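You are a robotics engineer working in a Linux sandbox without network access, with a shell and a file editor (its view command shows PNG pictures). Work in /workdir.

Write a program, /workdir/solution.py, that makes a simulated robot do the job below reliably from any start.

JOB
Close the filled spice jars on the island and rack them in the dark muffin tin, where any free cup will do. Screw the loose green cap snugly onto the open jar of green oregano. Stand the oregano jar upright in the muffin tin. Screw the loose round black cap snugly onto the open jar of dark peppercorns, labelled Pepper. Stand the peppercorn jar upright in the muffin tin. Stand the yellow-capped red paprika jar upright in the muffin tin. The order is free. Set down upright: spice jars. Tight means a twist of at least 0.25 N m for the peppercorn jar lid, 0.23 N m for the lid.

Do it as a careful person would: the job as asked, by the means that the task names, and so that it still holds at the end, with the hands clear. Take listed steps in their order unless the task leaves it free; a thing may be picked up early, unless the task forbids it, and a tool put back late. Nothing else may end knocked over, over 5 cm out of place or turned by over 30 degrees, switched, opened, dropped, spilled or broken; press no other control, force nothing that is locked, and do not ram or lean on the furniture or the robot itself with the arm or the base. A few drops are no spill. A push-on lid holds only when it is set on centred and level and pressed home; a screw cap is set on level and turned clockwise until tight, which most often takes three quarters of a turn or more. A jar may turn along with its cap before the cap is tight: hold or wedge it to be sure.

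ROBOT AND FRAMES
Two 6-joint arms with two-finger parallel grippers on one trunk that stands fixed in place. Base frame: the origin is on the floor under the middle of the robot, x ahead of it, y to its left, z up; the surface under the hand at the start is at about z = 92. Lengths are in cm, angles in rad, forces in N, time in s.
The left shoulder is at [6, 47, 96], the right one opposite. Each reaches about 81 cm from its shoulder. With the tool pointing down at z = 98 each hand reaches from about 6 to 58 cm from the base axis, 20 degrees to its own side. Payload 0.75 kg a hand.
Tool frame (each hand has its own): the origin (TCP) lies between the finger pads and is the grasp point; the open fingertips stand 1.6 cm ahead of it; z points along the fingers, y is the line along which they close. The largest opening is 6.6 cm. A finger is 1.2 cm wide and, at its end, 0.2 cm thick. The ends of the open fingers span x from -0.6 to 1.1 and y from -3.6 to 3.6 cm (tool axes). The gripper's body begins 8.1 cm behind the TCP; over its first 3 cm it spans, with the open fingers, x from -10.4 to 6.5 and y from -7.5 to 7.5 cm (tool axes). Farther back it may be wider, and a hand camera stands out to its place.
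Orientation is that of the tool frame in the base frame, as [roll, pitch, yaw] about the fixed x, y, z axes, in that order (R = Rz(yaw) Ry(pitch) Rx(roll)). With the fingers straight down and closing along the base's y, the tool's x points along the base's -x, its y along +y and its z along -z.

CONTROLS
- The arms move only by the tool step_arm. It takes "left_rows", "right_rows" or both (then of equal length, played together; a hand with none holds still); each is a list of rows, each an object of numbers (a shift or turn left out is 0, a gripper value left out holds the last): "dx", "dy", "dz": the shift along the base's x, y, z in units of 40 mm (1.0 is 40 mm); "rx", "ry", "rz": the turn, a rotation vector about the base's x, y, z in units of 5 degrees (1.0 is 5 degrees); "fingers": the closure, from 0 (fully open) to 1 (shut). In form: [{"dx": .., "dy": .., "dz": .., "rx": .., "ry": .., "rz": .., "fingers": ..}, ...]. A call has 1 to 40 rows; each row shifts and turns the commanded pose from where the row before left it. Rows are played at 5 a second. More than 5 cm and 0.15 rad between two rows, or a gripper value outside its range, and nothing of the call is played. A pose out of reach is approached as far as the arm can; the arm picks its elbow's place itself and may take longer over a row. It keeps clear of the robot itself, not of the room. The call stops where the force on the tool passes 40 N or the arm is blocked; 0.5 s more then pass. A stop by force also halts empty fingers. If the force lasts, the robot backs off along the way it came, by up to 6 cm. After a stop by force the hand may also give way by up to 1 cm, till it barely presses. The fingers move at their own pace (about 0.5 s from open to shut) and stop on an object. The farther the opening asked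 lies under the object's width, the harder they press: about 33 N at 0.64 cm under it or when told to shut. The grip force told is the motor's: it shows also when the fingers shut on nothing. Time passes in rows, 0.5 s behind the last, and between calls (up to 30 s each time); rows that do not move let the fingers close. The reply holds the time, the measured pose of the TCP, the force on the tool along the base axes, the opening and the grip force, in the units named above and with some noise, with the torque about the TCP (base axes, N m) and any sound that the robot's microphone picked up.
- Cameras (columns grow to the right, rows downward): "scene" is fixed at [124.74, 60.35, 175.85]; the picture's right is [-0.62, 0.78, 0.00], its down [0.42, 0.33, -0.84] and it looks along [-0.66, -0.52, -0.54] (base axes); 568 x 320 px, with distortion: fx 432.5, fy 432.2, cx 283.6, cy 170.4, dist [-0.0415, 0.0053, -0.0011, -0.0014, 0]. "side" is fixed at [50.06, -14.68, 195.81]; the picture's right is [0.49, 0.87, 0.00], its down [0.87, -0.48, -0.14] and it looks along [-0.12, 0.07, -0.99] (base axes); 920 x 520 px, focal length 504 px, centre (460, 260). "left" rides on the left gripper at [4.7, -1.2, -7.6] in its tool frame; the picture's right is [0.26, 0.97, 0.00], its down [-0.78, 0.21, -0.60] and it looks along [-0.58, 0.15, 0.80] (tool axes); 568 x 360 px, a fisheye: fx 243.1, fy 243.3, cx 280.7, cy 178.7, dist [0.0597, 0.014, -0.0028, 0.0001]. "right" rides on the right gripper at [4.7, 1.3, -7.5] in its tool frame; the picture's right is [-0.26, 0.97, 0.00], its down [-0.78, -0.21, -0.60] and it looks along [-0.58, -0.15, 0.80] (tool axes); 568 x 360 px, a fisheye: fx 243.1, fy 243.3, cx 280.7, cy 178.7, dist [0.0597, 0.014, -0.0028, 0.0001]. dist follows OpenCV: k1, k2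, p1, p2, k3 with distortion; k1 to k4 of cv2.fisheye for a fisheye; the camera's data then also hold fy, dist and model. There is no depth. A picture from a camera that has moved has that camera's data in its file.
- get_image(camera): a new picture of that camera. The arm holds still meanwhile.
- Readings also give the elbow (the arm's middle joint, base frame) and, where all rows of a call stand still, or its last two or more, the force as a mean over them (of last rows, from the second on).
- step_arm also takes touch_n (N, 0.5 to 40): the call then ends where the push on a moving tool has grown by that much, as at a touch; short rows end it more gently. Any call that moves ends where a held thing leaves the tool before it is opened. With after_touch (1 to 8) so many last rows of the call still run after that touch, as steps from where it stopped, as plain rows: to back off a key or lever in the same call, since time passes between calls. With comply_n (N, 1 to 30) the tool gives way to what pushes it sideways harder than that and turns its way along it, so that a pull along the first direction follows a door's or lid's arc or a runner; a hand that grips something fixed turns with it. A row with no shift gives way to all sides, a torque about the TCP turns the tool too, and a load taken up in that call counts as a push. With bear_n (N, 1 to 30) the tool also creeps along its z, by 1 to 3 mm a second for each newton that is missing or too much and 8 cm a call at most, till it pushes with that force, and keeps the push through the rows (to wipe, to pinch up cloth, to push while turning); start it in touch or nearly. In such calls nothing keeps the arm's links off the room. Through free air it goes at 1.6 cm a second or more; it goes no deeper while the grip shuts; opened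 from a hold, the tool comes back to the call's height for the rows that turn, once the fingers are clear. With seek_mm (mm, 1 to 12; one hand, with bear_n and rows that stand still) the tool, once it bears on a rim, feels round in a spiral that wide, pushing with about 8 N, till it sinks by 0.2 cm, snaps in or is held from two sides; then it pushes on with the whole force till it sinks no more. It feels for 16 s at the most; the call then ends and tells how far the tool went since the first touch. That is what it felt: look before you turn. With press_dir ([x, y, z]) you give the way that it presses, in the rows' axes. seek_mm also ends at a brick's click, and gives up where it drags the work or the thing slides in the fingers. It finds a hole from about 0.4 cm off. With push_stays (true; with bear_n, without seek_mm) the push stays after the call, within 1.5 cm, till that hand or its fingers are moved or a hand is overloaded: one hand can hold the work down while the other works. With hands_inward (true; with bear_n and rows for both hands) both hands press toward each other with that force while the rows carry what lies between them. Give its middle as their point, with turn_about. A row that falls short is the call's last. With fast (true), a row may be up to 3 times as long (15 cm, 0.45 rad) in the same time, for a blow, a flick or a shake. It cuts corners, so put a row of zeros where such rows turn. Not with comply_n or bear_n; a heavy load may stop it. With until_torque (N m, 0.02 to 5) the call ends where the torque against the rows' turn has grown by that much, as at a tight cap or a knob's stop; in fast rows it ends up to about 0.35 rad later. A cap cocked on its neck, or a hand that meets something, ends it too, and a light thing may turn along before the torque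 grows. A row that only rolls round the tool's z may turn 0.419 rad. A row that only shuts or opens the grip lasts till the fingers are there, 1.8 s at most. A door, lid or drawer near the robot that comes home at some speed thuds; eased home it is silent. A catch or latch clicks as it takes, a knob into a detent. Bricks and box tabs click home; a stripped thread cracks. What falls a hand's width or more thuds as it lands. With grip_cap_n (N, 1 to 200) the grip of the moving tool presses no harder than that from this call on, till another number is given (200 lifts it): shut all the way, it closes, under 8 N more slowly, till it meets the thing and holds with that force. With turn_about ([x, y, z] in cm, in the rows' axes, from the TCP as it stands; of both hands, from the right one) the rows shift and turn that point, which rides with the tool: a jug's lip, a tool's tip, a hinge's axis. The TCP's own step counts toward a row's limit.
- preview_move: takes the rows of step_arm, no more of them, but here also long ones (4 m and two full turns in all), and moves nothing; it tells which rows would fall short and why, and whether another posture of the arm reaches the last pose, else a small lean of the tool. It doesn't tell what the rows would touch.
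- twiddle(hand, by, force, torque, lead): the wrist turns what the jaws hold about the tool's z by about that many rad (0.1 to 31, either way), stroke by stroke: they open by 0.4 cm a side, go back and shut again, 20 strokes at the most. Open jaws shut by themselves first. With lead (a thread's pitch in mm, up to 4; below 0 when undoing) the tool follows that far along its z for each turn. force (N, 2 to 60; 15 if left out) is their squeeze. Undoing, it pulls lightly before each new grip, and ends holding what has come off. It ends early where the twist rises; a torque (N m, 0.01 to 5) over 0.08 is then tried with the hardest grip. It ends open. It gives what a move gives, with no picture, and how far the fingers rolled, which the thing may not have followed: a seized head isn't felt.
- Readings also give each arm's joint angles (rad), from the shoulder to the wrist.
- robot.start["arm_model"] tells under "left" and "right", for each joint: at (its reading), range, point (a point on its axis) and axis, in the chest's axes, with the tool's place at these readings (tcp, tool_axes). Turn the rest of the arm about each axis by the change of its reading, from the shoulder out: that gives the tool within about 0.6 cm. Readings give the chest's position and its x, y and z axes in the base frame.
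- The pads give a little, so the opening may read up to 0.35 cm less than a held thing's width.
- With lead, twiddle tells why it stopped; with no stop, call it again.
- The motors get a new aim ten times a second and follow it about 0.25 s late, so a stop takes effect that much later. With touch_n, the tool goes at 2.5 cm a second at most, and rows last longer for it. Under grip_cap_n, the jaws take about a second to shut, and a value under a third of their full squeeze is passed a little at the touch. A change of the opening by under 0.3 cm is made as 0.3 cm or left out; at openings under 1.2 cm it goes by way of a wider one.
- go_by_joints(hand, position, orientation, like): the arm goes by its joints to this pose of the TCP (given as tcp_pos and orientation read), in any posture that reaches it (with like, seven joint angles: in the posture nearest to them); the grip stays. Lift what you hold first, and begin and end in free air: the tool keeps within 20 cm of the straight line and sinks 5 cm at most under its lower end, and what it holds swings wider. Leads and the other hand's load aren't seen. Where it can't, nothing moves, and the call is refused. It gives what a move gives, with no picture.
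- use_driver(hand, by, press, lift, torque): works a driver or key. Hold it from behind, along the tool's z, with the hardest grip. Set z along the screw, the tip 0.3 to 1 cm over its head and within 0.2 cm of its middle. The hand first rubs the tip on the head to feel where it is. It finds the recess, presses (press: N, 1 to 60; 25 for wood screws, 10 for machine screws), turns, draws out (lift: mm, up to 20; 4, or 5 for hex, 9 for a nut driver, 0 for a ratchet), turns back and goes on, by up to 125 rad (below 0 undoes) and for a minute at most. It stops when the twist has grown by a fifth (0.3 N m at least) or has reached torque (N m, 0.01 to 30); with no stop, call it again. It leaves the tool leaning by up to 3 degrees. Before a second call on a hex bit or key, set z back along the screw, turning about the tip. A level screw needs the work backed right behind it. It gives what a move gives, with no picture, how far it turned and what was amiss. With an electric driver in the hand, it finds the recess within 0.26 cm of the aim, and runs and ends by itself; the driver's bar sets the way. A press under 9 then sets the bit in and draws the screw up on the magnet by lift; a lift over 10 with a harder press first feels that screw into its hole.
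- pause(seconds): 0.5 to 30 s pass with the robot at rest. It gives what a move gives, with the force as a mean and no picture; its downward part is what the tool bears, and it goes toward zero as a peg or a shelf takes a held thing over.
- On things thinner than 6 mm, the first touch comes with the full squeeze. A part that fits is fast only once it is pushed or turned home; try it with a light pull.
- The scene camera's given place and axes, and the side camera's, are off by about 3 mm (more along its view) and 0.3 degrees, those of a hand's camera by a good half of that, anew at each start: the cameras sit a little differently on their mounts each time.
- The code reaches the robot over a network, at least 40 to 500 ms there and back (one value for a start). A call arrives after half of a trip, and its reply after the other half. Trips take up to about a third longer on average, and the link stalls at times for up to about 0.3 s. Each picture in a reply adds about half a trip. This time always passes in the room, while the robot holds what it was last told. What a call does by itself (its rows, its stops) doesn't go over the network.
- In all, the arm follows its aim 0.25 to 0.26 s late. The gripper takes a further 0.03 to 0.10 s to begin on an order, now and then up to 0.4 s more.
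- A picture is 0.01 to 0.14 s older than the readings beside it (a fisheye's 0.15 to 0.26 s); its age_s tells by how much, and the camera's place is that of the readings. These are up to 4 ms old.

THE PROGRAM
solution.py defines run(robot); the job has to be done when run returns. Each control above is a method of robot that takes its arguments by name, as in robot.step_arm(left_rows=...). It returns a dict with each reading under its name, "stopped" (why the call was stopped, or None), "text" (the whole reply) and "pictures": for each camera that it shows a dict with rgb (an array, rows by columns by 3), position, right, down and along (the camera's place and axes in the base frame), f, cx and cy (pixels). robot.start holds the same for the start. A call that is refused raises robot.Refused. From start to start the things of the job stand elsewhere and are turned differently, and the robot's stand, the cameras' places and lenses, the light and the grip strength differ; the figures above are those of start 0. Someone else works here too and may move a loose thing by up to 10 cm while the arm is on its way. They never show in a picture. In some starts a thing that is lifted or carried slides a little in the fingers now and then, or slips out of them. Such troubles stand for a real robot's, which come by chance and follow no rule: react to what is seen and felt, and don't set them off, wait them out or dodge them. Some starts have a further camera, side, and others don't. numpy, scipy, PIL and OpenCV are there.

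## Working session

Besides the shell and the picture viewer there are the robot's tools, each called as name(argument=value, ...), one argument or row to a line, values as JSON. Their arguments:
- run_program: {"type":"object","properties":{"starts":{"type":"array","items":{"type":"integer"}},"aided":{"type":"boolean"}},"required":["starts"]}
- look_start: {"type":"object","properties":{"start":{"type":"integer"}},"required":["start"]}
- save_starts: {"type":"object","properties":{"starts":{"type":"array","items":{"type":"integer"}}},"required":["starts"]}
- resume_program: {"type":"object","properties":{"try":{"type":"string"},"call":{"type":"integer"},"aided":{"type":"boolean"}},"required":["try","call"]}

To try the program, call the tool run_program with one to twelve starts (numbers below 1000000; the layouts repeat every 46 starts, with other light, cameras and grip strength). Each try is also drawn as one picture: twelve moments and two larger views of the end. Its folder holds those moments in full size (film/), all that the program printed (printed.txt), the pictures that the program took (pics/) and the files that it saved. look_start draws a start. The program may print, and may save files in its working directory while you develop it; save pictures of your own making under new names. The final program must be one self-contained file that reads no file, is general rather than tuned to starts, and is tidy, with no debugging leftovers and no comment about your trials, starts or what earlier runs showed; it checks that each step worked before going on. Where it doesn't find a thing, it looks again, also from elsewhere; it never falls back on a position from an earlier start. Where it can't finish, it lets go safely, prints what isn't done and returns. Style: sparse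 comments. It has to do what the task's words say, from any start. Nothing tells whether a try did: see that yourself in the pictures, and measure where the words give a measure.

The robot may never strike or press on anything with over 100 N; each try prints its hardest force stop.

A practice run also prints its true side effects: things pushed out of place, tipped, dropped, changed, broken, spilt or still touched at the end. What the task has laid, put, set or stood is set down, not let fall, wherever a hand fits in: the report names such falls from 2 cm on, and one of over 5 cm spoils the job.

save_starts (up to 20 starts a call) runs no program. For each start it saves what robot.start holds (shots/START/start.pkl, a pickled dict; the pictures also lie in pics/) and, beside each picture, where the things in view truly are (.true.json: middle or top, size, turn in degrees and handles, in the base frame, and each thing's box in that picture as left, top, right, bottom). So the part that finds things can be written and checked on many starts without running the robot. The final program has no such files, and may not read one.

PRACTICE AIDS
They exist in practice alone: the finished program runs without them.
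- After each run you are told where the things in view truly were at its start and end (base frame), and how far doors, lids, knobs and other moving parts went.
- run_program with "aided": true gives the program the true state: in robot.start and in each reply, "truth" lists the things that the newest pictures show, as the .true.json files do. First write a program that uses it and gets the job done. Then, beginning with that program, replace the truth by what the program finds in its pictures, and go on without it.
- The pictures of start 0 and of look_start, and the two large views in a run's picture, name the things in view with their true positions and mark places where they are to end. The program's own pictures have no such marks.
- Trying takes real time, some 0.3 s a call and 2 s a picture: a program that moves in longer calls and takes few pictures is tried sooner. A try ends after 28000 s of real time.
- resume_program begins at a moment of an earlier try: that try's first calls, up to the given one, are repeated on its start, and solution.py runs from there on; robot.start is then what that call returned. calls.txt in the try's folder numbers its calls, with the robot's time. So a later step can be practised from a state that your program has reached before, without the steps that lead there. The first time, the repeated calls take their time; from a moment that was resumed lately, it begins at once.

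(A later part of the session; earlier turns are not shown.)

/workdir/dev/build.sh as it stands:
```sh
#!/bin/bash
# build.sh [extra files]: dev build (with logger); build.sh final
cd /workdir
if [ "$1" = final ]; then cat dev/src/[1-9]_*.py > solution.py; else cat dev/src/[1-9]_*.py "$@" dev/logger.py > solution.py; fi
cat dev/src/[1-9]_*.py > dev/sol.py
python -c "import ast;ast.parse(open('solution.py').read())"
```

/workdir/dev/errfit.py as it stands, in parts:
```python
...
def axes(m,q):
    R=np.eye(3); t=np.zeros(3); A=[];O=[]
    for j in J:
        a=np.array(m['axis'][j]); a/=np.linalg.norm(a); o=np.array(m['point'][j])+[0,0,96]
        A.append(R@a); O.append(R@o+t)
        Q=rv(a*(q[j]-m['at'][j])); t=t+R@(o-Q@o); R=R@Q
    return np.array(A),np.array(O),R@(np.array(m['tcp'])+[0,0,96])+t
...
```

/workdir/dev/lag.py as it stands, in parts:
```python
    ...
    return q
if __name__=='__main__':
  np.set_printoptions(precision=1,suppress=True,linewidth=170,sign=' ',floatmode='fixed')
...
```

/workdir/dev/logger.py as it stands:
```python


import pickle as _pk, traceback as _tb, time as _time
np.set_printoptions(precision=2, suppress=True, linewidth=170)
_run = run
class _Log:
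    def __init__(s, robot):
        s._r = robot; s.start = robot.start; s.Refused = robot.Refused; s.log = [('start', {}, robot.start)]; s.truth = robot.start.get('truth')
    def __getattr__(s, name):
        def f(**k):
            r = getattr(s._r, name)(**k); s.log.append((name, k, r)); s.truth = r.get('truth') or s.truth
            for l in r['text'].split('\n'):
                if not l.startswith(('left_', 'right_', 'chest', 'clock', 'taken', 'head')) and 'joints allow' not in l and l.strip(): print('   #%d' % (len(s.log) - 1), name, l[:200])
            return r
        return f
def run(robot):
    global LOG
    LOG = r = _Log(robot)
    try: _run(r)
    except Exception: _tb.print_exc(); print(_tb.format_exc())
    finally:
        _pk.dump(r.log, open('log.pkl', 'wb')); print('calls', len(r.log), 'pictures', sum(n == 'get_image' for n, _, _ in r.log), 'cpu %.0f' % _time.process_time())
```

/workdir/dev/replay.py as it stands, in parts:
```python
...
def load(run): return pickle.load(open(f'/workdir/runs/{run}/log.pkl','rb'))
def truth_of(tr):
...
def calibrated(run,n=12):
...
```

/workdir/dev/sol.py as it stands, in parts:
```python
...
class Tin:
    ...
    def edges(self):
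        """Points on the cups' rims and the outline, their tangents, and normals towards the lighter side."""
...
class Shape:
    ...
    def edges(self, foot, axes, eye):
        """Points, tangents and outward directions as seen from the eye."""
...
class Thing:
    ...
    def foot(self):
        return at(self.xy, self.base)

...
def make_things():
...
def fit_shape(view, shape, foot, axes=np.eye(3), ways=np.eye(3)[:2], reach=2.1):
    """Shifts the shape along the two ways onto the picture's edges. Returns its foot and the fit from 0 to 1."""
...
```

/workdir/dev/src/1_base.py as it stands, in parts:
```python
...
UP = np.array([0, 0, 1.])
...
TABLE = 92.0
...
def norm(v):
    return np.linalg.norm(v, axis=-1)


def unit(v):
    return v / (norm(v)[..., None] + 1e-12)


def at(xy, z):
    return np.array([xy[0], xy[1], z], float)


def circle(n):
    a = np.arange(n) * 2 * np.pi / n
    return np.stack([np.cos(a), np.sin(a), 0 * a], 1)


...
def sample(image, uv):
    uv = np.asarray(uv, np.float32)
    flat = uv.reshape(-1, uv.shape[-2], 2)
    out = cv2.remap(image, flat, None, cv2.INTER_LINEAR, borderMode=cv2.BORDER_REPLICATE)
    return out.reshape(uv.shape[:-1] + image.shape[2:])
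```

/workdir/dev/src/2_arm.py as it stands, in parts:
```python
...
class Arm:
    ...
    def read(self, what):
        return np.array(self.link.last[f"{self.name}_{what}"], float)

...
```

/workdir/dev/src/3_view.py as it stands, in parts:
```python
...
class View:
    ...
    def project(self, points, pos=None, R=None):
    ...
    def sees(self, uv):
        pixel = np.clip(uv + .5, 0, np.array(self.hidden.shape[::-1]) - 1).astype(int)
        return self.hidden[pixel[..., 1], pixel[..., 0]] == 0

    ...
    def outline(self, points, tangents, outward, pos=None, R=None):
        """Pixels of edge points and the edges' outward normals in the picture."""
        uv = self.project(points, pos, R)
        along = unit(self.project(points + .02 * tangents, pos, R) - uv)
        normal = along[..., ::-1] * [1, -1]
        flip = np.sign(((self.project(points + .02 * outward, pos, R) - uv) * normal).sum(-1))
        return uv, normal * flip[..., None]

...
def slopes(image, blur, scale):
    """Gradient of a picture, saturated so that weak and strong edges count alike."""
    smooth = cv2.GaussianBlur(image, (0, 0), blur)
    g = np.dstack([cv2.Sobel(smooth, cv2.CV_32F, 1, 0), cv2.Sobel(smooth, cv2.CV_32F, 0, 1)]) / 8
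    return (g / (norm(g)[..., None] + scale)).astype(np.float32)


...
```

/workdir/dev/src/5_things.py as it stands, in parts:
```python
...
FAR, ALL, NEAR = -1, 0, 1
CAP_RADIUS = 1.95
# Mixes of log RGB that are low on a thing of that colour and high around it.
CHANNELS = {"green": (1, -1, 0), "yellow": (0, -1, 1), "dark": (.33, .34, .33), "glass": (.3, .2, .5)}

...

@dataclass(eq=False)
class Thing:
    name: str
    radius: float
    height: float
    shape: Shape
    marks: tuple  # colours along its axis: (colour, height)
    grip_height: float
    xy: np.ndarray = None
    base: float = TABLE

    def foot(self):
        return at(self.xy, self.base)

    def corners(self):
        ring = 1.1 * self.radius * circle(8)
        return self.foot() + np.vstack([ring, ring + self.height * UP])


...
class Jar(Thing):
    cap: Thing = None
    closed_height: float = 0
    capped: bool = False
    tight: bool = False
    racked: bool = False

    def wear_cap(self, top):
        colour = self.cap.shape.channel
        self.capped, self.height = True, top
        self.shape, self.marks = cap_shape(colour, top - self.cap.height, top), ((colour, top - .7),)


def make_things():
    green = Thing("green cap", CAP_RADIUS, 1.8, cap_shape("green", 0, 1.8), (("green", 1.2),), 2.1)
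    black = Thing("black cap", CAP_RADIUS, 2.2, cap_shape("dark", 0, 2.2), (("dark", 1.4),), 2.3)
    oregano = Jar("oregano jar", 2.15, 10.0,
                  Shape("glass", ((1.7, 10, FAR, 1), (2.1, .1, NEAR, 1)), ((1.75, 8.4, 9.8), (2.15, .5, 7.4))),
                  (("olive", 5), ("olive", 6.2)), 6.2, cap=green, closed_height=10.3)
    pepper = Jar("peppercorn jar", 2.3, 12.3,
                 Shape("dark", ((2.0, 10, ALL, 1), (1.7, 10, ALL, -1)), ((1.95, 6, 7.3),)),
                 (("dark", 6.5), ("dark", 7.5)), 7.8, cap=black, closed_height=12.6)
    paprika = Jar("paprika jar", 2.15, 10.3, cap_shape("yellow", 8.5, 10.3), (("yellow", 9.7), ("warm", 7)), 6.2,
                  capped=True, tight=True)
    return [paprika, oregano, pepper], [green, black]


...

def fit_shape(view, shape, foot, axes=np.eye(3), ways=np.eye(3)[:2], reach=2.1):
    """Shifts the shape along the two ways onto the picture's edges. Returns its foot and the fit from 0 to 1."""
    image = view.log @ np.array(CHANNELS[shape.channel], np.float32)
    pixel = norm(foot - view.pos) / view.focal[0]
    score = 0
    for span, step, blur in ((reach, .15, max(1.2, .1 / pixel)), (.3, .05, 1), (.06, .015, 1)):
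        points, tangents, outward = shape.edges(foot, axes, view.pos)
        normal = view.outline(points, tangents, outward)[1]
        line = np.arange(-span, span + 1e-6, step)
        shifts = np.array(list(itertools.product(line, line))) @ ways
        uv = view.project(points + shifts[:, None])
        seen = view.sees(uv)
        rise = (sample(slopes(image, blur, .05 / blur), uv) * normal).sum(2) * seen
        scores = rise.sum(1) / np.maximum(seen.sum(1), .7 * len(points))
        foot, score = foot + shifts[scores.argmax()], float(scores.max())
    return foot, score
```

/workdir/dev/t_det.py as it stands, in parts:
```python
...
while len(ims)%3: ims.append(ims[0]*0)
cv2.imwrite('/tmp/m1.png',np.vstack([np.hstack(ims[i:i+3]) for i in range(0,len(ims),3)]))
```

run_program(
  starts=[0,5,12,21],
  aided=true,
)

```text
start 0: the program ran to its end; ended at 185 s after 91 calls; force stops 0; side effects: none; picture: runs/013_start0/film.png
truly, at the start (base frame, cm): spice jar middle [40.9, 16.2, 97.0], turned 44.0 degrees; muffin tin middle [63.3, 3.1, 93.6], turned -97.0 degrees; peppercorn jar middle [38.6, -15.5, 98.1], turned 143.0 degrees; spice jar middle [37.6, -23.7, 97.0], turned 14.0 degrees; lid middle [37.6, -23.7, 101.4], turned 14.0 degrees; lid middle [35.0, 5.0, 92.9], turned -90.0 degrees; peppercorn jar lid middle [35.0, -9.0, 93.1], turned -90.0 degrees; left island drawer middle [46.4, 21.0, 77.6], slid to 0.0 (shut 0.0, open 37.0)
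truly, at the end (base frame, cm): spice jar middle [40.9, 16.2, 97.0], turned 44.0 degrees; muffin tin middle [63.3, 3.1, 93.6], turned -97.0 degrees; peppercorn jar middle [38.6, -15.5, 98.1], turned 143.0 degrees; spice jar middle [37.6, -23.7, 97.0], turned 14.0 degrees; grill dial middle [60.7, -51.3, 97.3], turned to 0.0 degrees (shut 0.0, open 230.0); lid middle [37.6, -23.7, 101.4], turned 14.0 degrees
truly, parts that move: left island drawer slides from 0 (shut) to 370 (open) mm: 0 at the start, 0 to 0 on the way, 0 at the end; grill dial turns from 0 (shut) to 230 (open) degrees: 0 at the start, 0 to 0 on the way, 0 at the end; middle island drawer slides from 0 (shut) to 370 (open) mm: 0 at the start, 0 to 0 on the way, 0 at the end
[('pap', array([ 37.4, -23. ])), ('ore', array([41. , 17.2])), ('pep', array([ 38.6, -15.8])), ('gre', array([34.4,  5.2])), ('bla', array([35. , -8.6]))]
calls 92 pictures 28 cpu 8

start 5: the program ran to its end; ended at 175 s after 92 calls; force stops 0; side effects: none; picture: runs/013_start5/film.png
truly, at the start (base frame, cm): spice jar middle [39.8, 26.2, 97.0], turned -41.0 degrees; muffin tin middle [64.1, 10.9, 93.6], turned 100.0 degrees; peppercorn jar middle [40.0, -2.5, 98.1], turned 134.0 degrees; spice jar middle [30.9, -4.1, 97.0], turned -95.0 degrees; lid middle [35.0, 18.7, 92.9], turned -90.0 degrees; peppercorn jar lid middle [35.0, 4.7, 93.1], turned -90.0 degrees; lid middle [30.9, -4.1, 101.4], turned -95.0 degrees; grill dial middle [60.7, -51.3, 97.3], turned to 0.0 degrees (shut 0.0, open 230.0); left island drawer middle [46.4, 21.0, 77.6], slid to 0.0 (shut 0.0, open 37.0); middle island drawer middle [46.4, -33.0, 77.6], slid to 0.0 (shut 0.0, open 37.0)
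truly, at the end (base frame, cm): spice jar middle [39.8, 26.2, 97.0], turned -41.0 degrees; muffin tin middle [64.1, 10.9, 93.6], turned 100.0 degrees; peppercorn jar middle [40.0, -2.5, 98.1], turned 134.0 degrees; spice jar middle [30.9, -4.1, 97.0], turned -95.0 degrees; grill dial middle [60.7, -51.3, 97.3], turned to 0.0 degrees (shut 0.0, open 230.0)
truly, parts that move: grill dial turns from 0 (shut) to 230 (open) degrees: 0 at the start, 0 to 0 on the way, 0 at the end; left island drawer slides from 0 (shut) to 370 (open) mm: 0 at the start, 0 to 0 on the way, 0 at the end; middle island drawer slides from 0 (shut) to 370 (open) mm: 0 at the start, 0 to 0 on the way, 0 at the end
[('pap', array([30.2, -4.4])), ('ore', array([39.8, 26.8])), ('pep', array([39.2, -2.6])), ('gre', array([35., 19.])), ('bla', array([33.8,  4. ]))]
calls 93 pictures 28 cpu 8

start 12: the program ran to its end; ended at 207 s after 91 calls; force stops 0; side effects: none; picture: runs/013_start12/film.png
truly, at the start (base frame, cm): spice jar middle [36.0, 17.3, 97.0], turned -178.0 degrees; muffin tin middle [62.0, 5.3, 93.6], turned -90.0 degrees; peppercorn jar middle [44.9, 3.9, 98.1], turned 93.0 degrees; spice jar middle [48.6, -25.0, 97.0], turned -64.0 degrees; peppercorn jar lid middle [35.0, -2.7, 93.1], turned -90.0 degrees; lid middle [35.0, 11.3, 92.9], turned -90.0 degrees; lid middle [48.6, -25.0, 101.4], turned -64.0 degrees; left island drawer middle [46.4, 31.0, 77.6], slid to 0.0 (shut 0.0, open 37.0); middle island drawer middle [46.4, -23.0, 77.6], slid to 0.0 (shut 0.0, open 37.0)
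truly, at the end (base frame, cm): spice jar middle [36.0, 17.3, 97.0], turned -178.0 degrees; muffin tin middle [62.0, 5.3, 93.6], turned -90.0 degrees; peppercorn jar middle [44.9, 3.9, 98.1], turned 93.0 degrees; spice jar middle [48.6, -25.0, 97.0], turned -64.0 degrees; grill dial middle [60.7, -41.3, 97.3], turned to 0.0 degrees (shut 0.0, open 230.0); lid middle [48.6, -25.0, 101.4], turned -64.0 degrees
truly, parts that move: left island drawer slides from 0 (shut) to 370 (open) mm: 0 at the start, 0 to 0 on the way, 0 at the end; middle island drawer slides from 0 (shut) to 370 (open) mm: 0 at the start, 0 to 0 on the way, 0 at the end; grill dial turns from 0 (shut) to 230 (open) degrees: 0 at the start, 0 to 0 on the way, 0 at the end
[('pap', array([ 48.8, -24.2])), ('ore', array([34.4, 17.8])), ('pep', array([44.6,  4.6])), ('gre', array([34.4, 11.8])), ('bla', array([35. , -2.6]))]
calls 92 pictures 28 cpu 8

start 21: the program ran to its end; ended at 141 s after 91 calls; force stops 0; side effects: none; picture: runs/013_start21/film.png
truly, at the start (base frame, cm): spice jar middle [41.1, 60.0, 97.0], turned -17.0 degrees; muffin tin middle [64.5, 42.0, 93.6], turned 176.0 degrees; peppercorn jar middle [39.4, 31.3, 98.1], turned -69.0 degrees; spice jar middle [34.7, 20.9, 97.0], turned -50.0 degrees; lid middle [34.7, 20.9, 101.4], turned -50.0 degrees; peppercorn jar lid middle [35.0, 40.3, 93.1], turned -90.0 degrees; lid middle [35.0, 54.3, 92.9], turned -90.0 degrees; right island drawer middle [46.4, -47.0, 77.6], slid to 0.0 (shut 0.0, open 37.0)
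truly, at the end (base frame, cm): spice jar middle [41.1, 60.0, 97.0], turned -17.0 degrees; muffin tin middle [64.5, 42.0, 93.6], turned 176.0 degrees; peppercorn jar middle [39.4, 31.3, 98.1], turned -69.0 degrees; spice jar middle [34.7, 20.9, 97.0], turned -50.0 degrees; lid middle [35.0, 54.3, 92.9], turned -90.0 degrees; peppercorn jar lid middle [35.0, 40.3, 93.1], turned -90.0 degrees; lid middle [34.7, 20.9, 101.4], turned -50.0 degrees; right island drawer middle [46.4, -47.0, 77.6], slid to 0.0 (shut 0.0, open 37.0)
truly, parts that move: right island drawer slides from 0 (shut) to 370 (open) mm: 0 at the start, 0 to 0 on the way, 0 at the end; left island drawer slides from 0 (shut) to 370 (open) mm: 0 at the start, 0 to 0 on the way, 0 at the end; middle island drawer slides from 0 (shut) to 370 (open) mm: 0 at the start, 0 to 0 on the way, 0 at the end; grill dial turns from 0 (shut) to 230 (open) degrees: 0 at the start, 0 to 0 on the way, 0 at the end
[('pap', array([34.4, 20.2])), ('ore', array([41.6, 60.4])), ('pep', array([40.4, 30.4])), ('gre', array([35.6, 53.8])), ('bla', array([35.6, 39.4]))]
calls 92 pictures 28 cpu 9
```

```bash
cd /workdir; cat > dev/t_fit.py <<'EOF'
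from replay import *
def draw(im,v,shape,foot,axes=np.eye(3),s=1,col=(0,0,255),off=(0,0)):
    for u in (v.project(shape.edges(foot,axes,v.pos)[0])+.5-off)*s-.5: cv2.circle(im,(int(round(u[0]*16)),int(round(u[1]*16))),14,col,-1,cv2.LINE_AA,4)
def crop(v,foot,h,size=300,shapes=()):
    uv=v.project(foot+np.vstack([circle(8)*2.8,circle(8)*2.8+h*UP])); c=(uv.min(0)+uv.max(0))/2; r=int(max(uv.max(0)-uv.min(0))/2+4)
    o=(c-r).astype(int); s=size/(2*r)
    im=cv2.warpAffine(v.rgb[:,:,::-1],np.array([[s,0,(.5-o[0])*s-.5],[0,s,(.5-o[1])*s-.5]]),(size,size),flags=cv2.INTER_CUBIC)
    im=np.clip(im*(200/np.percentile(im,95)),0,255).astype(np.uint8)
    for sh,f,*a in shapes: draw(im,v,sh,f,*a,s=s,off=o)
    return im
def sheet(ims,cols,f='/tmp/m1.png'):
    while len(ims)%cols: ims.append(ims[0]*0)
    cv2.imwrite(f,np.vstack([np.hstack(ims[i:i+cols]) for i in range(0,len(ims),cols)]))
if __name__=='__main__':
  ims=[]
  for run in sys.argv[2:]:
    L,tin,arms,cams,V=calibrated(run); notes=pickle.load(open(f'runs/{run}/notes.pkl','rb')); jars,caps=make_things(); TH={t.name:t for t in jars+caps}; T=truth_of(L[0][2]['truth'])
    for i,name,xy in notes:
        if name[:3] not in sys.argv[1].split(','): continue
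        th=TH[name]; v=V[i]; foot,sc=fit_shape(v,th.shape,at(xy,TABLE)); print(run,i,name,foot[:2]-T[name[:3]]['centre'][:2],'%.2f'%sc)
        ims.append(crop(v,foot,th.height,360,[(th.shape,foot)]))
  sheet(ims,3 if len(ims)<7 else 4 if len(ims)%4==0 else 3)
EOF
rm -f /tmp/m1.png; python dev/t_fit.py ore 013_start0 013_start5 013_start12 013_start21
```

```text
013_start0 60 oregano jar [ 1.19 -0.45] 0.40
013_start0 63 oregano jar [ 1.32 -0.57] 0.35
013_start0 66 oregano jar [-0.1   0.31] 0.52
013_start5 60 oregano jar [-0.76  0.58] 0.53
013_start5 63 oregano jar [-0.38  0.4 ] 0.42
013_start5 66 oregano jar [-0.3   0.28] 0.53
013_start12 60 oregano jar [-0.81  0.97] 0.40
013_start12 63 oregano jar [-0.26  0.5 ] 0.25
013_start12 66 oregano jar [-1.01  1.  ] 0.61
013_start21 60 oregano jar [ 0.77 -0.22] 0.43
013_start21 63 oregano jar [ 0.84 -0.12] 0.43
013_start21 66 oregano jar [ 0.74 -0.2 ] 0.49
```

View /tmp/m1.png

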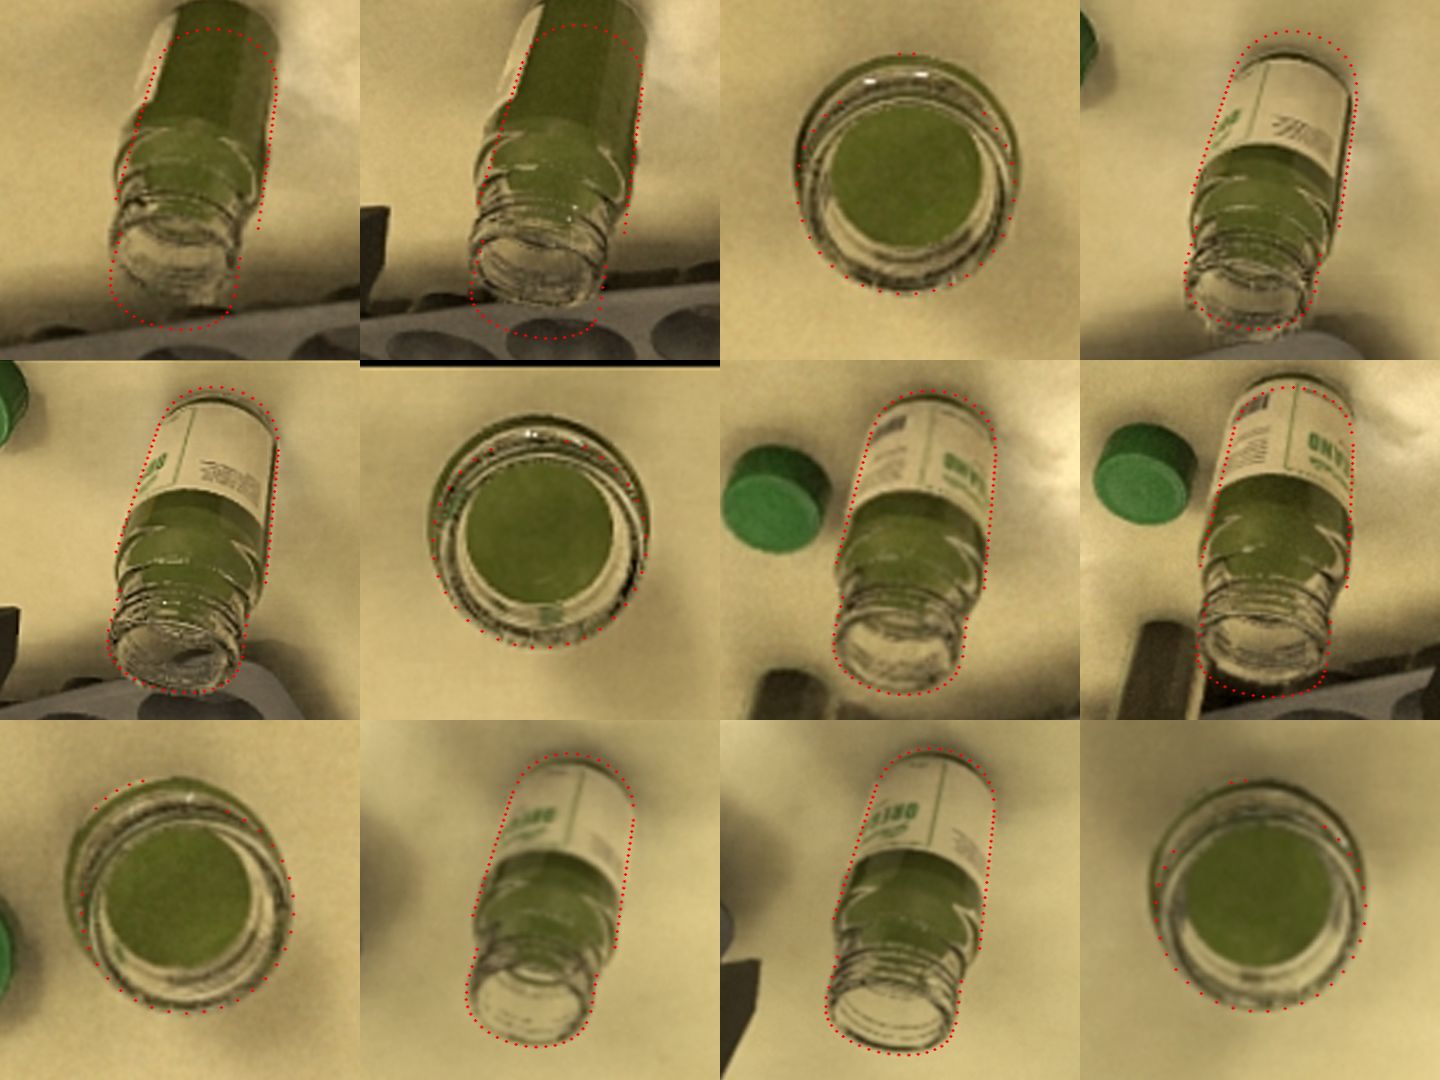

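```bash
cd /workdir; rm -f /tmp/m1.png; python dev/t_fit.py pep 013_start0 013_start5 013_start12 013_start21
```

```text
013_start0 70 peppercorn jar [-0.02  0.05] 0.46
013_start0 73 peppercorn jar [0.   0.11] 0.49
013_start0 76 peppercorn jar [-0.08  0.13] 0.40
013_start5 70 peppercorn jar [-0.07  0.08] 0.73
013_start5 73 peppercorn jar [-0.03 -0.02] 0.74
013_start5 77 peppercorn jar [0.17 0.3 ] 0.57
013_start12 70 peppercorn jar [-0.7   1.15] 0.28
013_start12 73 peppercorn jar [-0.68  1.08] 0.40
013_start12 76 peppercorn jar [-0.58  1.09] 0.35
013_start21 70 peppercorn jar [ 0.65 -0.17] 0.52
013_start21 73 peppercorn jar [ 0.69 -0.22] 0.62
013_start21 76 peppercorn jar [ 0.67 -0.2 ] 0.51
```

View /tmp/m1.png

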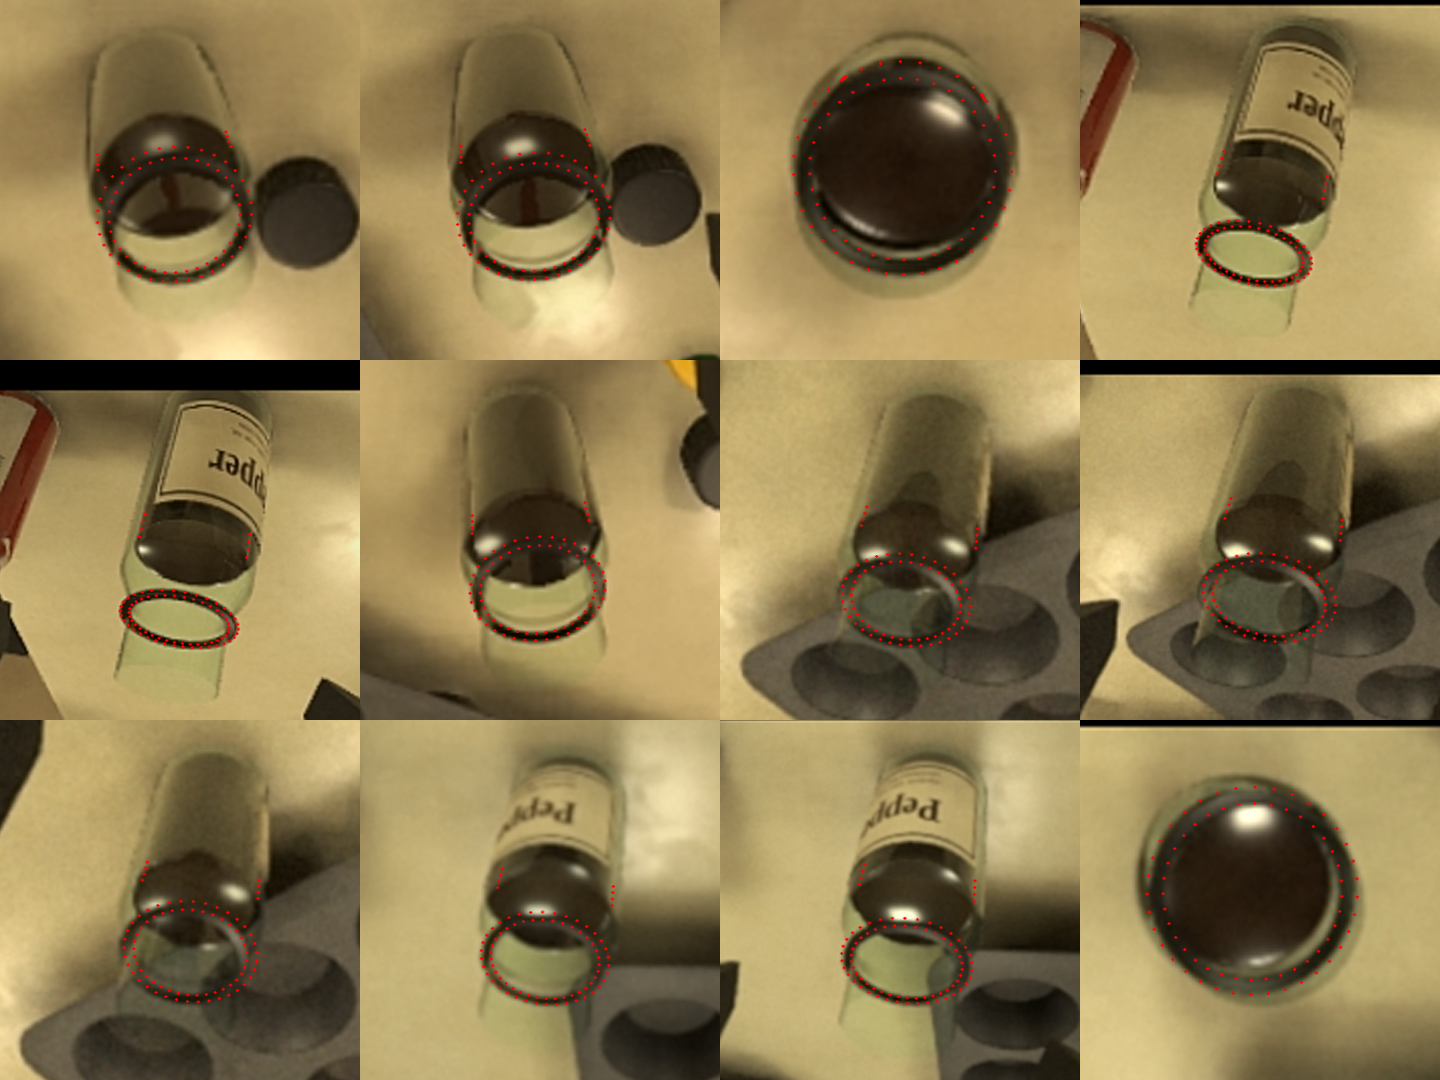

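```bash
cd /workdir; rm -f /tmp/m1.png; python dev/t_fit.py pap,gre,bla 013_start0 013_start5 013_start12 013_start21; python -c "
import cv2; im=cv2.imread('/tmp/m1.png'); h,w=im.shape[:2]; import numpy as np
T=[im[r*360:(r+1)*360,c*360:(c+1)*360] for r in range(h//360) for c in range(w//360)]
T=[cv2.resize(t,(240,240),interpolation=cv2.INTER_AREA) for t in T]
cv2.imwrite('/tmp/m1.png',np.vstack([np.hstack(T[i:i+6]) for i in range(0,len(T),6)]))"
cat > dev/t_chroma.py <<'EOF'
from t_fit import *
ims=[]
for run in sys.argv[1:]:
    L,tin,arms,cams,V=calibrated(run); notes=pickle.load(open(f'runs/{run}/notes.pkl','rb'))
    for i,name,xy in notes:
        if name[:3]!='ore': continue
        v=V[i]; c=v.log@np.array([.6,-1,.4],np.float32); c=c-np.median(c); v.rgb=np.dstack([np.clip(200+c*450,0,255).astype(np.uint8)]*3)
        ims.append(crop(v,at(xy,TABLE)-[.5,0,0],11,240))
sheet(ims,6,'/tmp/m2.png')
EOF
python dev/t_chroma.py 013_start0 013_start5 013_start12 013_start21
```

```text
013_start0 53 paprika jar [-0.2   0.18] 0.78
013_start0 56 paprika jar [-0.23  0.16] 0.77
013_start0 80 green cap [0.   0.21] 0.61
013_start0 83 green cap [0.  0.2] 0.58
013_start0 87 black cap [0.1  0.01] 0.89
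013_start0 90 black cap [ 0.14 -0.04] 0.85
013_start5 53 paprika jar [0.09 0.27] 0.78
013_start5 56 paprika jar [0.42 0.53] 0.84
013_start5 81 green cap [-0.15  0.28] 0.65
013_start5 84 green cap [-0.15  0.28] 0.59
013_start5 88 black cap [0.02 0.23] 0.84
013_start5 91 black cap [0.   0.21] 0.85
013_start12 53 paprika jar [0.05 1.13] 0.76
013_start12 56 paprika jar [0.17 1.15] 0.73
013_start12 80 green cap [-0.93  0.9 ] 0.65
013_start12 83 green cap [-0.9   0.98] 0.67
013_start12 87 black cap [-0.71  0.8 ] 0.84
013_start12 90 black cap [-0.73  0.8 ] 0.82
013_start21 53 paprika jar [ 0.63 -0.2 ] 0.73
013_start21 56 paprika jar [ 0.67 -0.19] 0.74
013_start21 80 green cap [ 0.73 -0.19] 0.60
013_start21 83 green cap [ 0.69 -0.23] 0.51
013_start21 87 black cap [ 0.7  -0.22] 0.82
013_start21 90 black cap [ 0.72 -0.19] 0.81
```

View /tmp/m1.png

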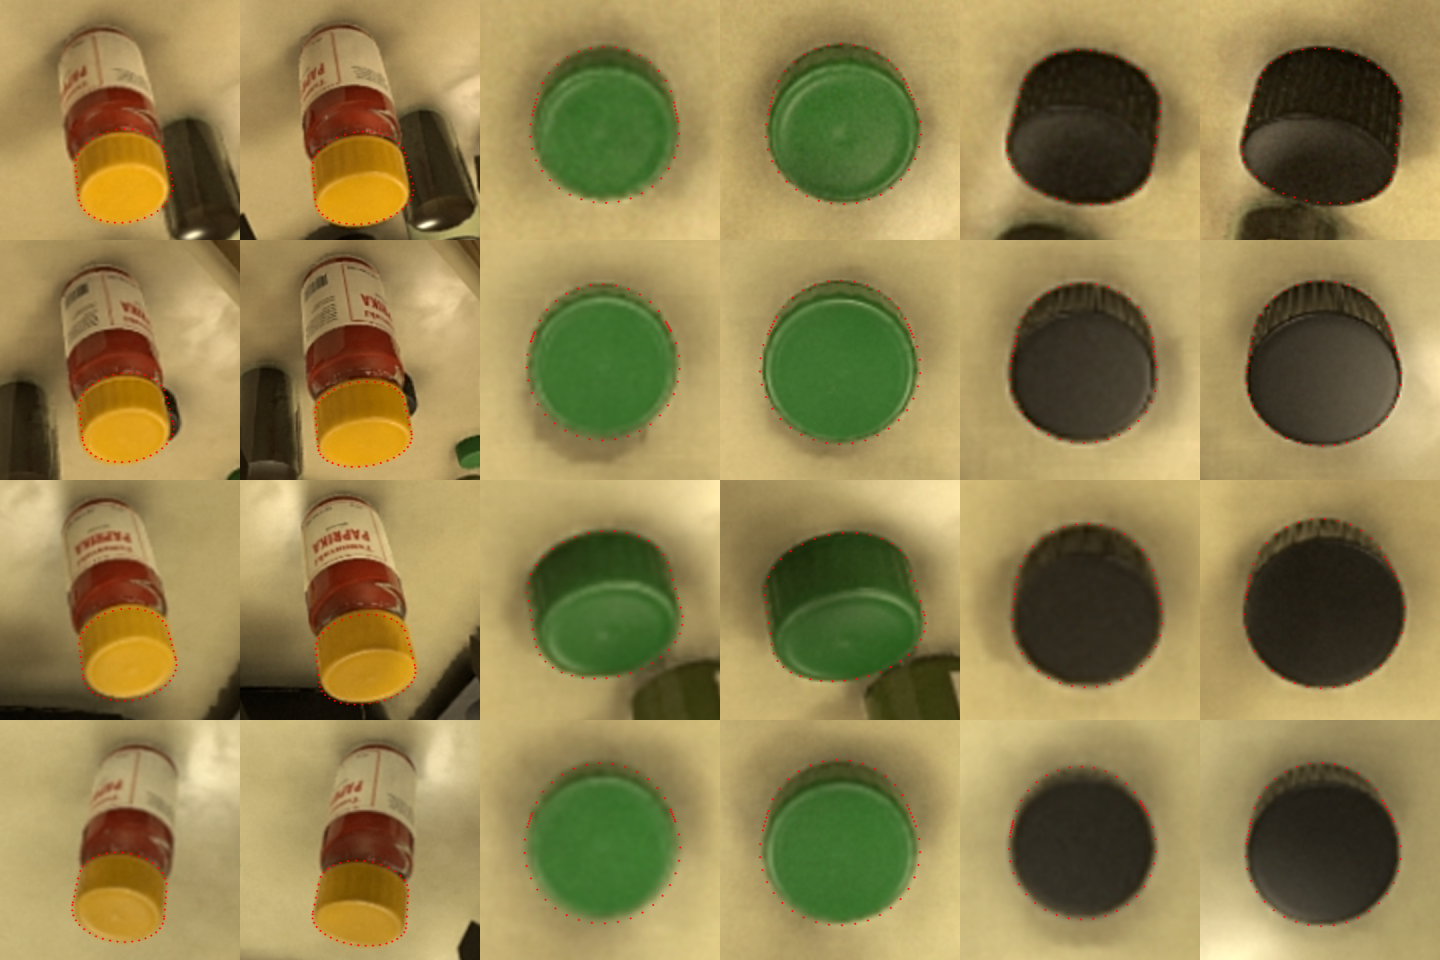

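View /tmp/m2.png

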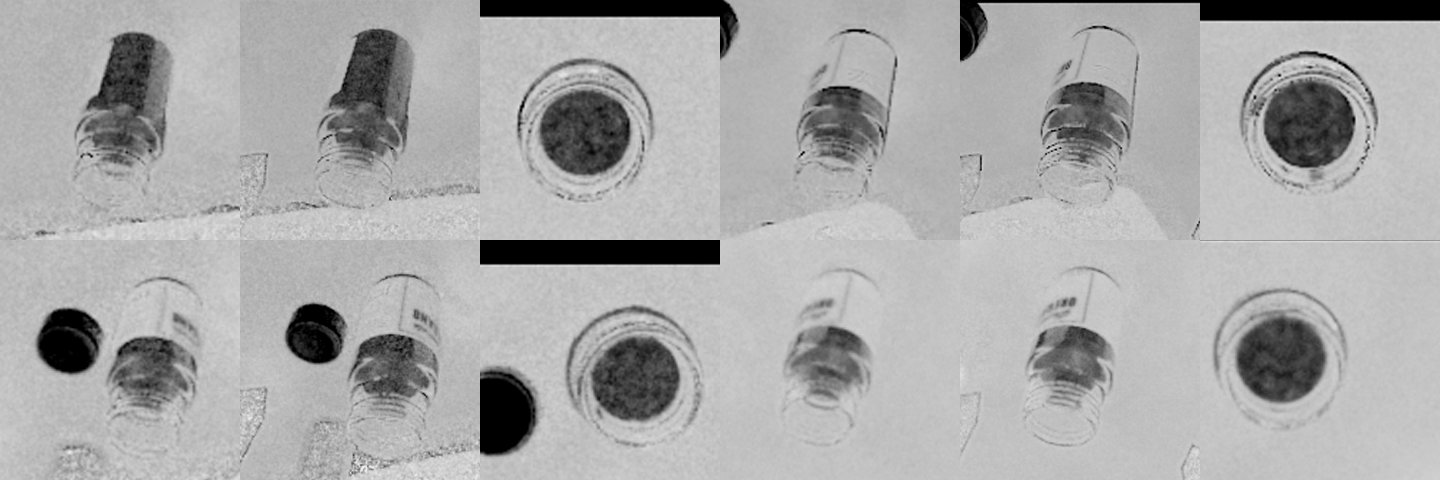

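```bash
cd /workdir; python - <<'EOF'
p='/workdir/dev/src/5_things.py'; s=open(p).read()
a=s.index('CHANNELS ='); b=s.index('@dataclass(eq=False)\nclass Thing')
s=s[:a]+'''CHANNELS = {"green": (1.2, -1.2, 0), "yellow": (0, -1, 1), "olive": (1.5, -2.5, 1), "dark": (.33, .34, .33)}


@dataclass(frozen=True)
class Ring:
    """A level, round edge, of which the far half, the near half or all is seen."""
    channel: str
    radius: float
    height: float
    half: int
    lighter: tuple = (1, 0)  # the way to the lighter side: outwards, upwards

    def edge(self, eye):
        out = circle(36)
        out = out[self.half * (out @ eye - self.radius) >= 0]
        return out * self.radius + self.height * UP, np.cross(UP, out), self.lighter[0] * out + self.lighter[1] * UP


@dataclass(frozen=True)
class Flanks:
    """The two sides of a cylinder."""
    channel: str
    radius: float
    low: float
    high: float

    def edge(self, eye):
        gap = norm(eye[:2])
        heights = np.arange(self.low, self.high, .35 / np.clip(2 * gap / norm(eye), .1, 1))[:99 * (gap > 1.5 * self.radius)]
        angles = np.arctan2(eye[1], eye[0]) + np.array([-1, 1]) * np.arccos(min(1, self.radius / gap))
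        out = np.repeat(np.c_[np.cos(angles), np.sin(angles), 0 * angles], len(heights), 0)
        return out * self.radius + np.tile(heights, 2)[:, None] * UP, UP + 0 * out, out


def cap_shape(colour, low, high):
    return (Ring(colour, CAP_RADIUS, high - .1, FAR), Ring(colour, CAP_RADIUS, low, NEAR),
            Flanks(colour, CAP_RADIUS, low + .2, high - .2))


'''+s[b:]
s=s.replace("    shape: Shape\n","    shape: tuple\n")
s=s.replace("colour = self.cap.shape.channel","colour = self.cap.shape[0].channel")
a=s.index('    oregano = Jar('); b=s.index('    paprika = Jar(')
s=s[:a]+'''    oregano = Jar("oregano jar", 2.15, 10.0,
                  (Ring("olive", 2.15, 5.2, NEAR), Ring("olive", 2.1, .4, NEAR), Flanks("olive", 2.1, 5.2, 7.2),
                   Ring("dark", 1.7, 10, FAR), Flanks("dark", 1.75, 8.4, 9.8), Flanks("dark", 2.15, 5.2, 7.4)),
                  (("olive", 5), ("olive", 6.2)), 6.2, cap=green, closed_height=10.3,
                  mouth=(Ring("olive", 1.35, 8.5, ALL), Ring("dark", 1.35, 8.5, ALL)))
    collar = Ring("dark", 1.87, 10, ALL), Ring("dark", 1.58, 10, ALL, (-1, 0))
    pepper = Jar("peppercorn jar", 2.3, 12.3, (*collar, Ring("dark", 1.95, 7.5, FAR), Flanks("dark", 1.95, 6.3, 7.4)),
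                 (("dark", 6.5), ("dark", 7.5)), 7.8, cap=black, closed_height=12.6, mouth=collar)
'''+s[b:]
s=s.replace("    closed_height: float = 0\n","    closed_height: float = 0\n    mouth: tuple = ()  # its edges as seen from straight above\n")
a=s.index('def fit_shape')
s=s[:a]+'''def fit_shape(view, shape, foot, axes=np.eye(3), ways=np.eye(3)[:2], reach=2.1):
    """Shifts the shape along the two ways onto the picture's edges. Returns its foot and the fit from 0 to 1."""
    images = {part.channel: view.log @ np.array(CHANNELS[part.channel], np.float32) for part in shape}
    pixel = norm(foot - view.pos) / view.focal[0]
    for span, step, blur in ((reach, .15, max(1.2, .1 / pixel)), (.3, .05, 1), (.06, .015, 1)):
        fields = {channel: slopes(image, blur, .05 / blur) for channel, image in images.items()}
        line = np.arange(-span, span + 1e-6, step)
        shifts = np.array(list(itertools.product(line, line))) @ ways
        total, count, whole = 0, 0, 0
        for part in shape:
            points, tangents, lighter = (v @ axes.T for v in part.edge((view.pos - foot) @ axes))
            if len(points):
                normal = view.outline(foot + points, tangents, lighter)[1]
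                uv = view.project(foot + points + shifts[:, None])
                seen = view.sees(uv)
                total += ((sample(fields[part.channel], uv) * normal).sum(2) * seen).sum(1)
                count, whole = count + seen.sum(1), whole + len(points)
        scores = total / np.maximum(count, .7 * whole)
        foot = foot + shifts[scores.argmax()]
    return foot, float(scores.max())


'''
open(p,'w').write(s)
p='/workdir/dev/t_fit.py'; s=open(p).read()
s=s.replace("v.project(shape.edges(foot,axes,v.pos)[0])","v.project(foot+np.vstack([p.edge((v.pos-foot)@axes)[0] for p in shape])@axes.T)")
s=s.replace("foot,sc=fit_shape(v,th.shape,at(xy,TABLE));","sh=th.mouth if getattr(th,'mouth',0) and norm(v.pos[:2]-xy)<4 else th.shape; foot,sc=fit_shape(v,sh,at(xy,TABLE));").replace("[(th.shape,foot)]","[(sh,foot)]")
open(p,'w').write(s)
EOF
dev/build.sh; cat > dev/t_geo.py <<'EOF'
from t_fit import *
# per-part response over (radius,height) with the position fixed by the current best fit
def resp(v,part,foot,F):
    pts,t,l=part.edge(v.pos-foot)
    if not len(pts): return 0,0
    uv,n=v.outline(foot+pts,t,l); s=v.sees(uv); return ((sample(F,uv)*n).sum(1)*s).sum(),s.sum()
key=sys.argv[1]; data=[]
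for run in sys.argv[2:]:
    L,tin,arms,cams,V=calibrated(run); notes=pickle.load(open(f'runs/{run}/notes.pkl','rb')); jars,caps=make_things(); TH={t.name:t for t in jars+caps}
    N=[(V[i],TH[n],xy) for i,n,xy in notes if n[:3]==key]; th=N[0][1]
    top=[v for v,_,xy in N if norm(v.pos[:2]-xy)<4 and getattr(th,'mouth',0)]
    foot=fit_shape(top[0],th.mouth,at(N[0][2],TABLE))[0] if top else fit_shape(N[1][0],th.shape,at(N[0][2],TABLE))[0]
    for v,_,_ in N: data.append((v,foot,v in top,{c:slopes(v.log@np.array(CHANNELS[c],np.float32),1,.05) for c in CHANNELS}))
ims=[]
R=np.arange(1.0,2.7,.025); H=np.arange(-.5,13,.05)
for ch in (('olive','dark') if key=='ore' else (th.shape[0].channel,)):
  for top,half in ((False,NEAR),(False,FAR),(True,NEAR),(True,FAR)):
    M=np.zeros((len(H),len(R)))
    D=[d for d in data if d[2]==top]
    if not D: continue
    for v,foot,_,F in D:
        out=circle(36); e=unit((v.pos-foot)*[1,1,0]); out=out[half*(out@e)>=-.01]
        P=foot+out[None,None]*R[None,:,None,None]+H[:,None,None,None]*UP
        uv,n=v.outline(P,np.cross(UP,out),out+0*P); M+=((sample(F[ch],uv)*n).sum(-1)*v.sees(uv)).mean(-1)/len(D)
    for sg in (1,-1):
        A=sg*M; mx=(A==ndimage.maximum_filter(A,(13,9)))&(A>.22); print(ch,'top' if top else 'side','near' if half>0 else 'far',sg,[('r%.2f h%.2f %.2f'%(R[j],H[i],A[i,j])) for i,j in sorted(zip(*np.nonzero(mx)),key=lambda k:-A[k])[:6]])
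    ims.append(cv2.resize(np.clip(128+M[::-1]*180,0,255).astype(np.uint8),None,fx=2,fy=2))
cv2.imwrite('/tmp/m1.png',np.hstack(ims))
EOF
for k in ore pep pap gre bla; do echo == $k; python dev/t_geo.py $k 013_start0 013_start5 013_start12 013_start21; done
```

```text
== ore
olive side near 1 ['r2.12 h5.75 0.58', 'r1.45 h4.80 0.44', 'r1.00 h4.25 0.42', 'r1.20 h7.65 0.37', 'r2.00 h0.05 0.36', 'r1.75 h7.05 0.35']
olive side near -1 ['r1.15 h8.30 0.25', 'r2.00 h9.10 0.23', 'r1.37 h9.85 0.23', 'r1.50 h9.00 0.22']
olive side far 1 ['r1.25 h7.20 0.44', 'r1.77 h6.40 0.40', 'r2.27 h5.45 0.39', 'r1.00 h8.35 0.30']
olive side far -1 []
olive top near 1 ['r1.32 h7.95 0.71', 'r2.25 h6.05 0.56', 'r1.00 h0.80 0.48', 'r1.00 h-0.25 0.48', 'r1.57 h1.45 0.36', 'r1.42 h10.90 0.31']
olive top near -1 ['r1.97 h6.70 0.43', 'r2.00 h2.30 0.28']
olive top far 1 ['r1.47 h6.85 0.73', 'r1.10 h9.50 0.58', 'r2.02 h8.10 0.27', 'r1.40 h11.15 0.24']
olive top far -1 ['r1.52 h9.20 0.26']
dark side near 1 ['r2.17 h5.80 0.70', 'r1.97 h-0.50 0.47', 'r1.47 h4.75 0.46', 'r1.00 h4.15 0.45', 'r1.75 h9.05 0.44', 'r2.57 h0.90 0.40']
dark side near -1 ['r1.42 h10.00 0.44', 'r1.42 h8.95 0.40', 'r1.67 h6.05 0.39', 'r1.22 h-0.50 0.37', 'r2.35 h1.45 0.25']
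dark side far 1 ['r2.00 h7.65 0.38', 'r2.32 h5.45 0.36', 'r1.17 h7.30 0.36', 'r1.00 h8.60 0.34', 'r2.32 h6.35 0.33', 'r1.00 h3.65 0.30']
dark side far -1 ['r1.00 h1.95 0.29', 'r1.27 h9.25 0.28', 'r1.42 h9.95 0.26']
dark top near 1 ['r2.27 h5.65 0.69', 'r1.32 h8.30 0.56', 'r2.00 h9.10 0.39', 'r1.40 h11.45 0.35', 'r1.05 h2.55 0.30', 'r1.12 h3.40 0.30']
dark top near -1 ['r2.02 h5.70 0.29']
dark top far 1 ['r1.50 h6.65 0.68', 'r1.87 h8.90 0.64', 'r1.15 h9.35 0.61']
dark top far -1 ['r1.52 h9.15 0.53']
== pep
dark side near 1 ['r1.70 h6.15 0.49', 'r1.07 h5.10 0.42', 'r2.37 h6.90 0.38', 'r1.72 h-0.50 0.36', 'r1.92 h7.60 0.35', 'r1.90 h10.00 0.35']
dark side near -1 ['r1.47 h9.90 0.24']
dark side far 1 ['r2.52 h6.80 0.46', 'r1.75 h7.55 0.40', 'r2.25 h10.00 0.38', 'r2.05 h9.95 0.38', 'r1.22 h8.00 0.31']
dark side far -1 ['r1.57 h9.95 0.55']
dark top near 1 ['r1.90 h11.25 0.58', 'r2.35 h7.80 0.50', 'r1.30 h-0.50 0.47', 'r2.05 h6.90 0.41', 'r2.10 h6.25 0.40', 'r2.07 h4.35 0.39']
dark top near -1 []
dark top far 1 ['r2.17 h8.80 0.72', 'r1.90 h9.90 0.70', 'r1.70 h12.05 0.57', 'r1.50 h12.85 0.56', 'r2.67 h3.10 0.47', 'r1.87 h7.10 0.45']
dark top far -1 ['r1.00 h12.40 0.40', 'r1.55 h10.20 0.34', 'r1.30 h11.20 0.31']
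== pap
yellow side near 1 ['r1.87 h8.40 0.77', 'r1.17 h7.60 0.62', 'r1.97 h9.50 0.46', 'r1.60 h10.40 0.34', 'r1.85 h10.60 0.32', 'r2.02 h5.15 0.31']
yellow side near -1 ['r1.00 h11.90 0.28']
yellow side far 1 ['r1.92 h10.20 0.74', 'r1.92 h7.50 0.28', 'r2.15 h8.30 0.23']
yellow side far -1 ['r1.00 h5.75 0.27']
== gre
green side near 1 ['r1.85 h-0.10 0.64', 'r1.87 h1.30 0.63', 'r1.92 h2.05 0.60', 'r1.70 h1.90 0.49']
green side near -1 []
green side far 1 ['r1.80 h1.75 0.74']
green side far -1 []
== bla
dark side near 1 ['r1.95 h-0.00 0.83', 'r1.95 h1.95 0.55', 'r2.50 h3.40 0.25']
dark side near -1 []
dark side far 1 ['r1.92 h2.15 0.84', 'r1.07 h4.05 0.40', 'r2.22 h-0.05 0.31']
dark side far -1 []
```

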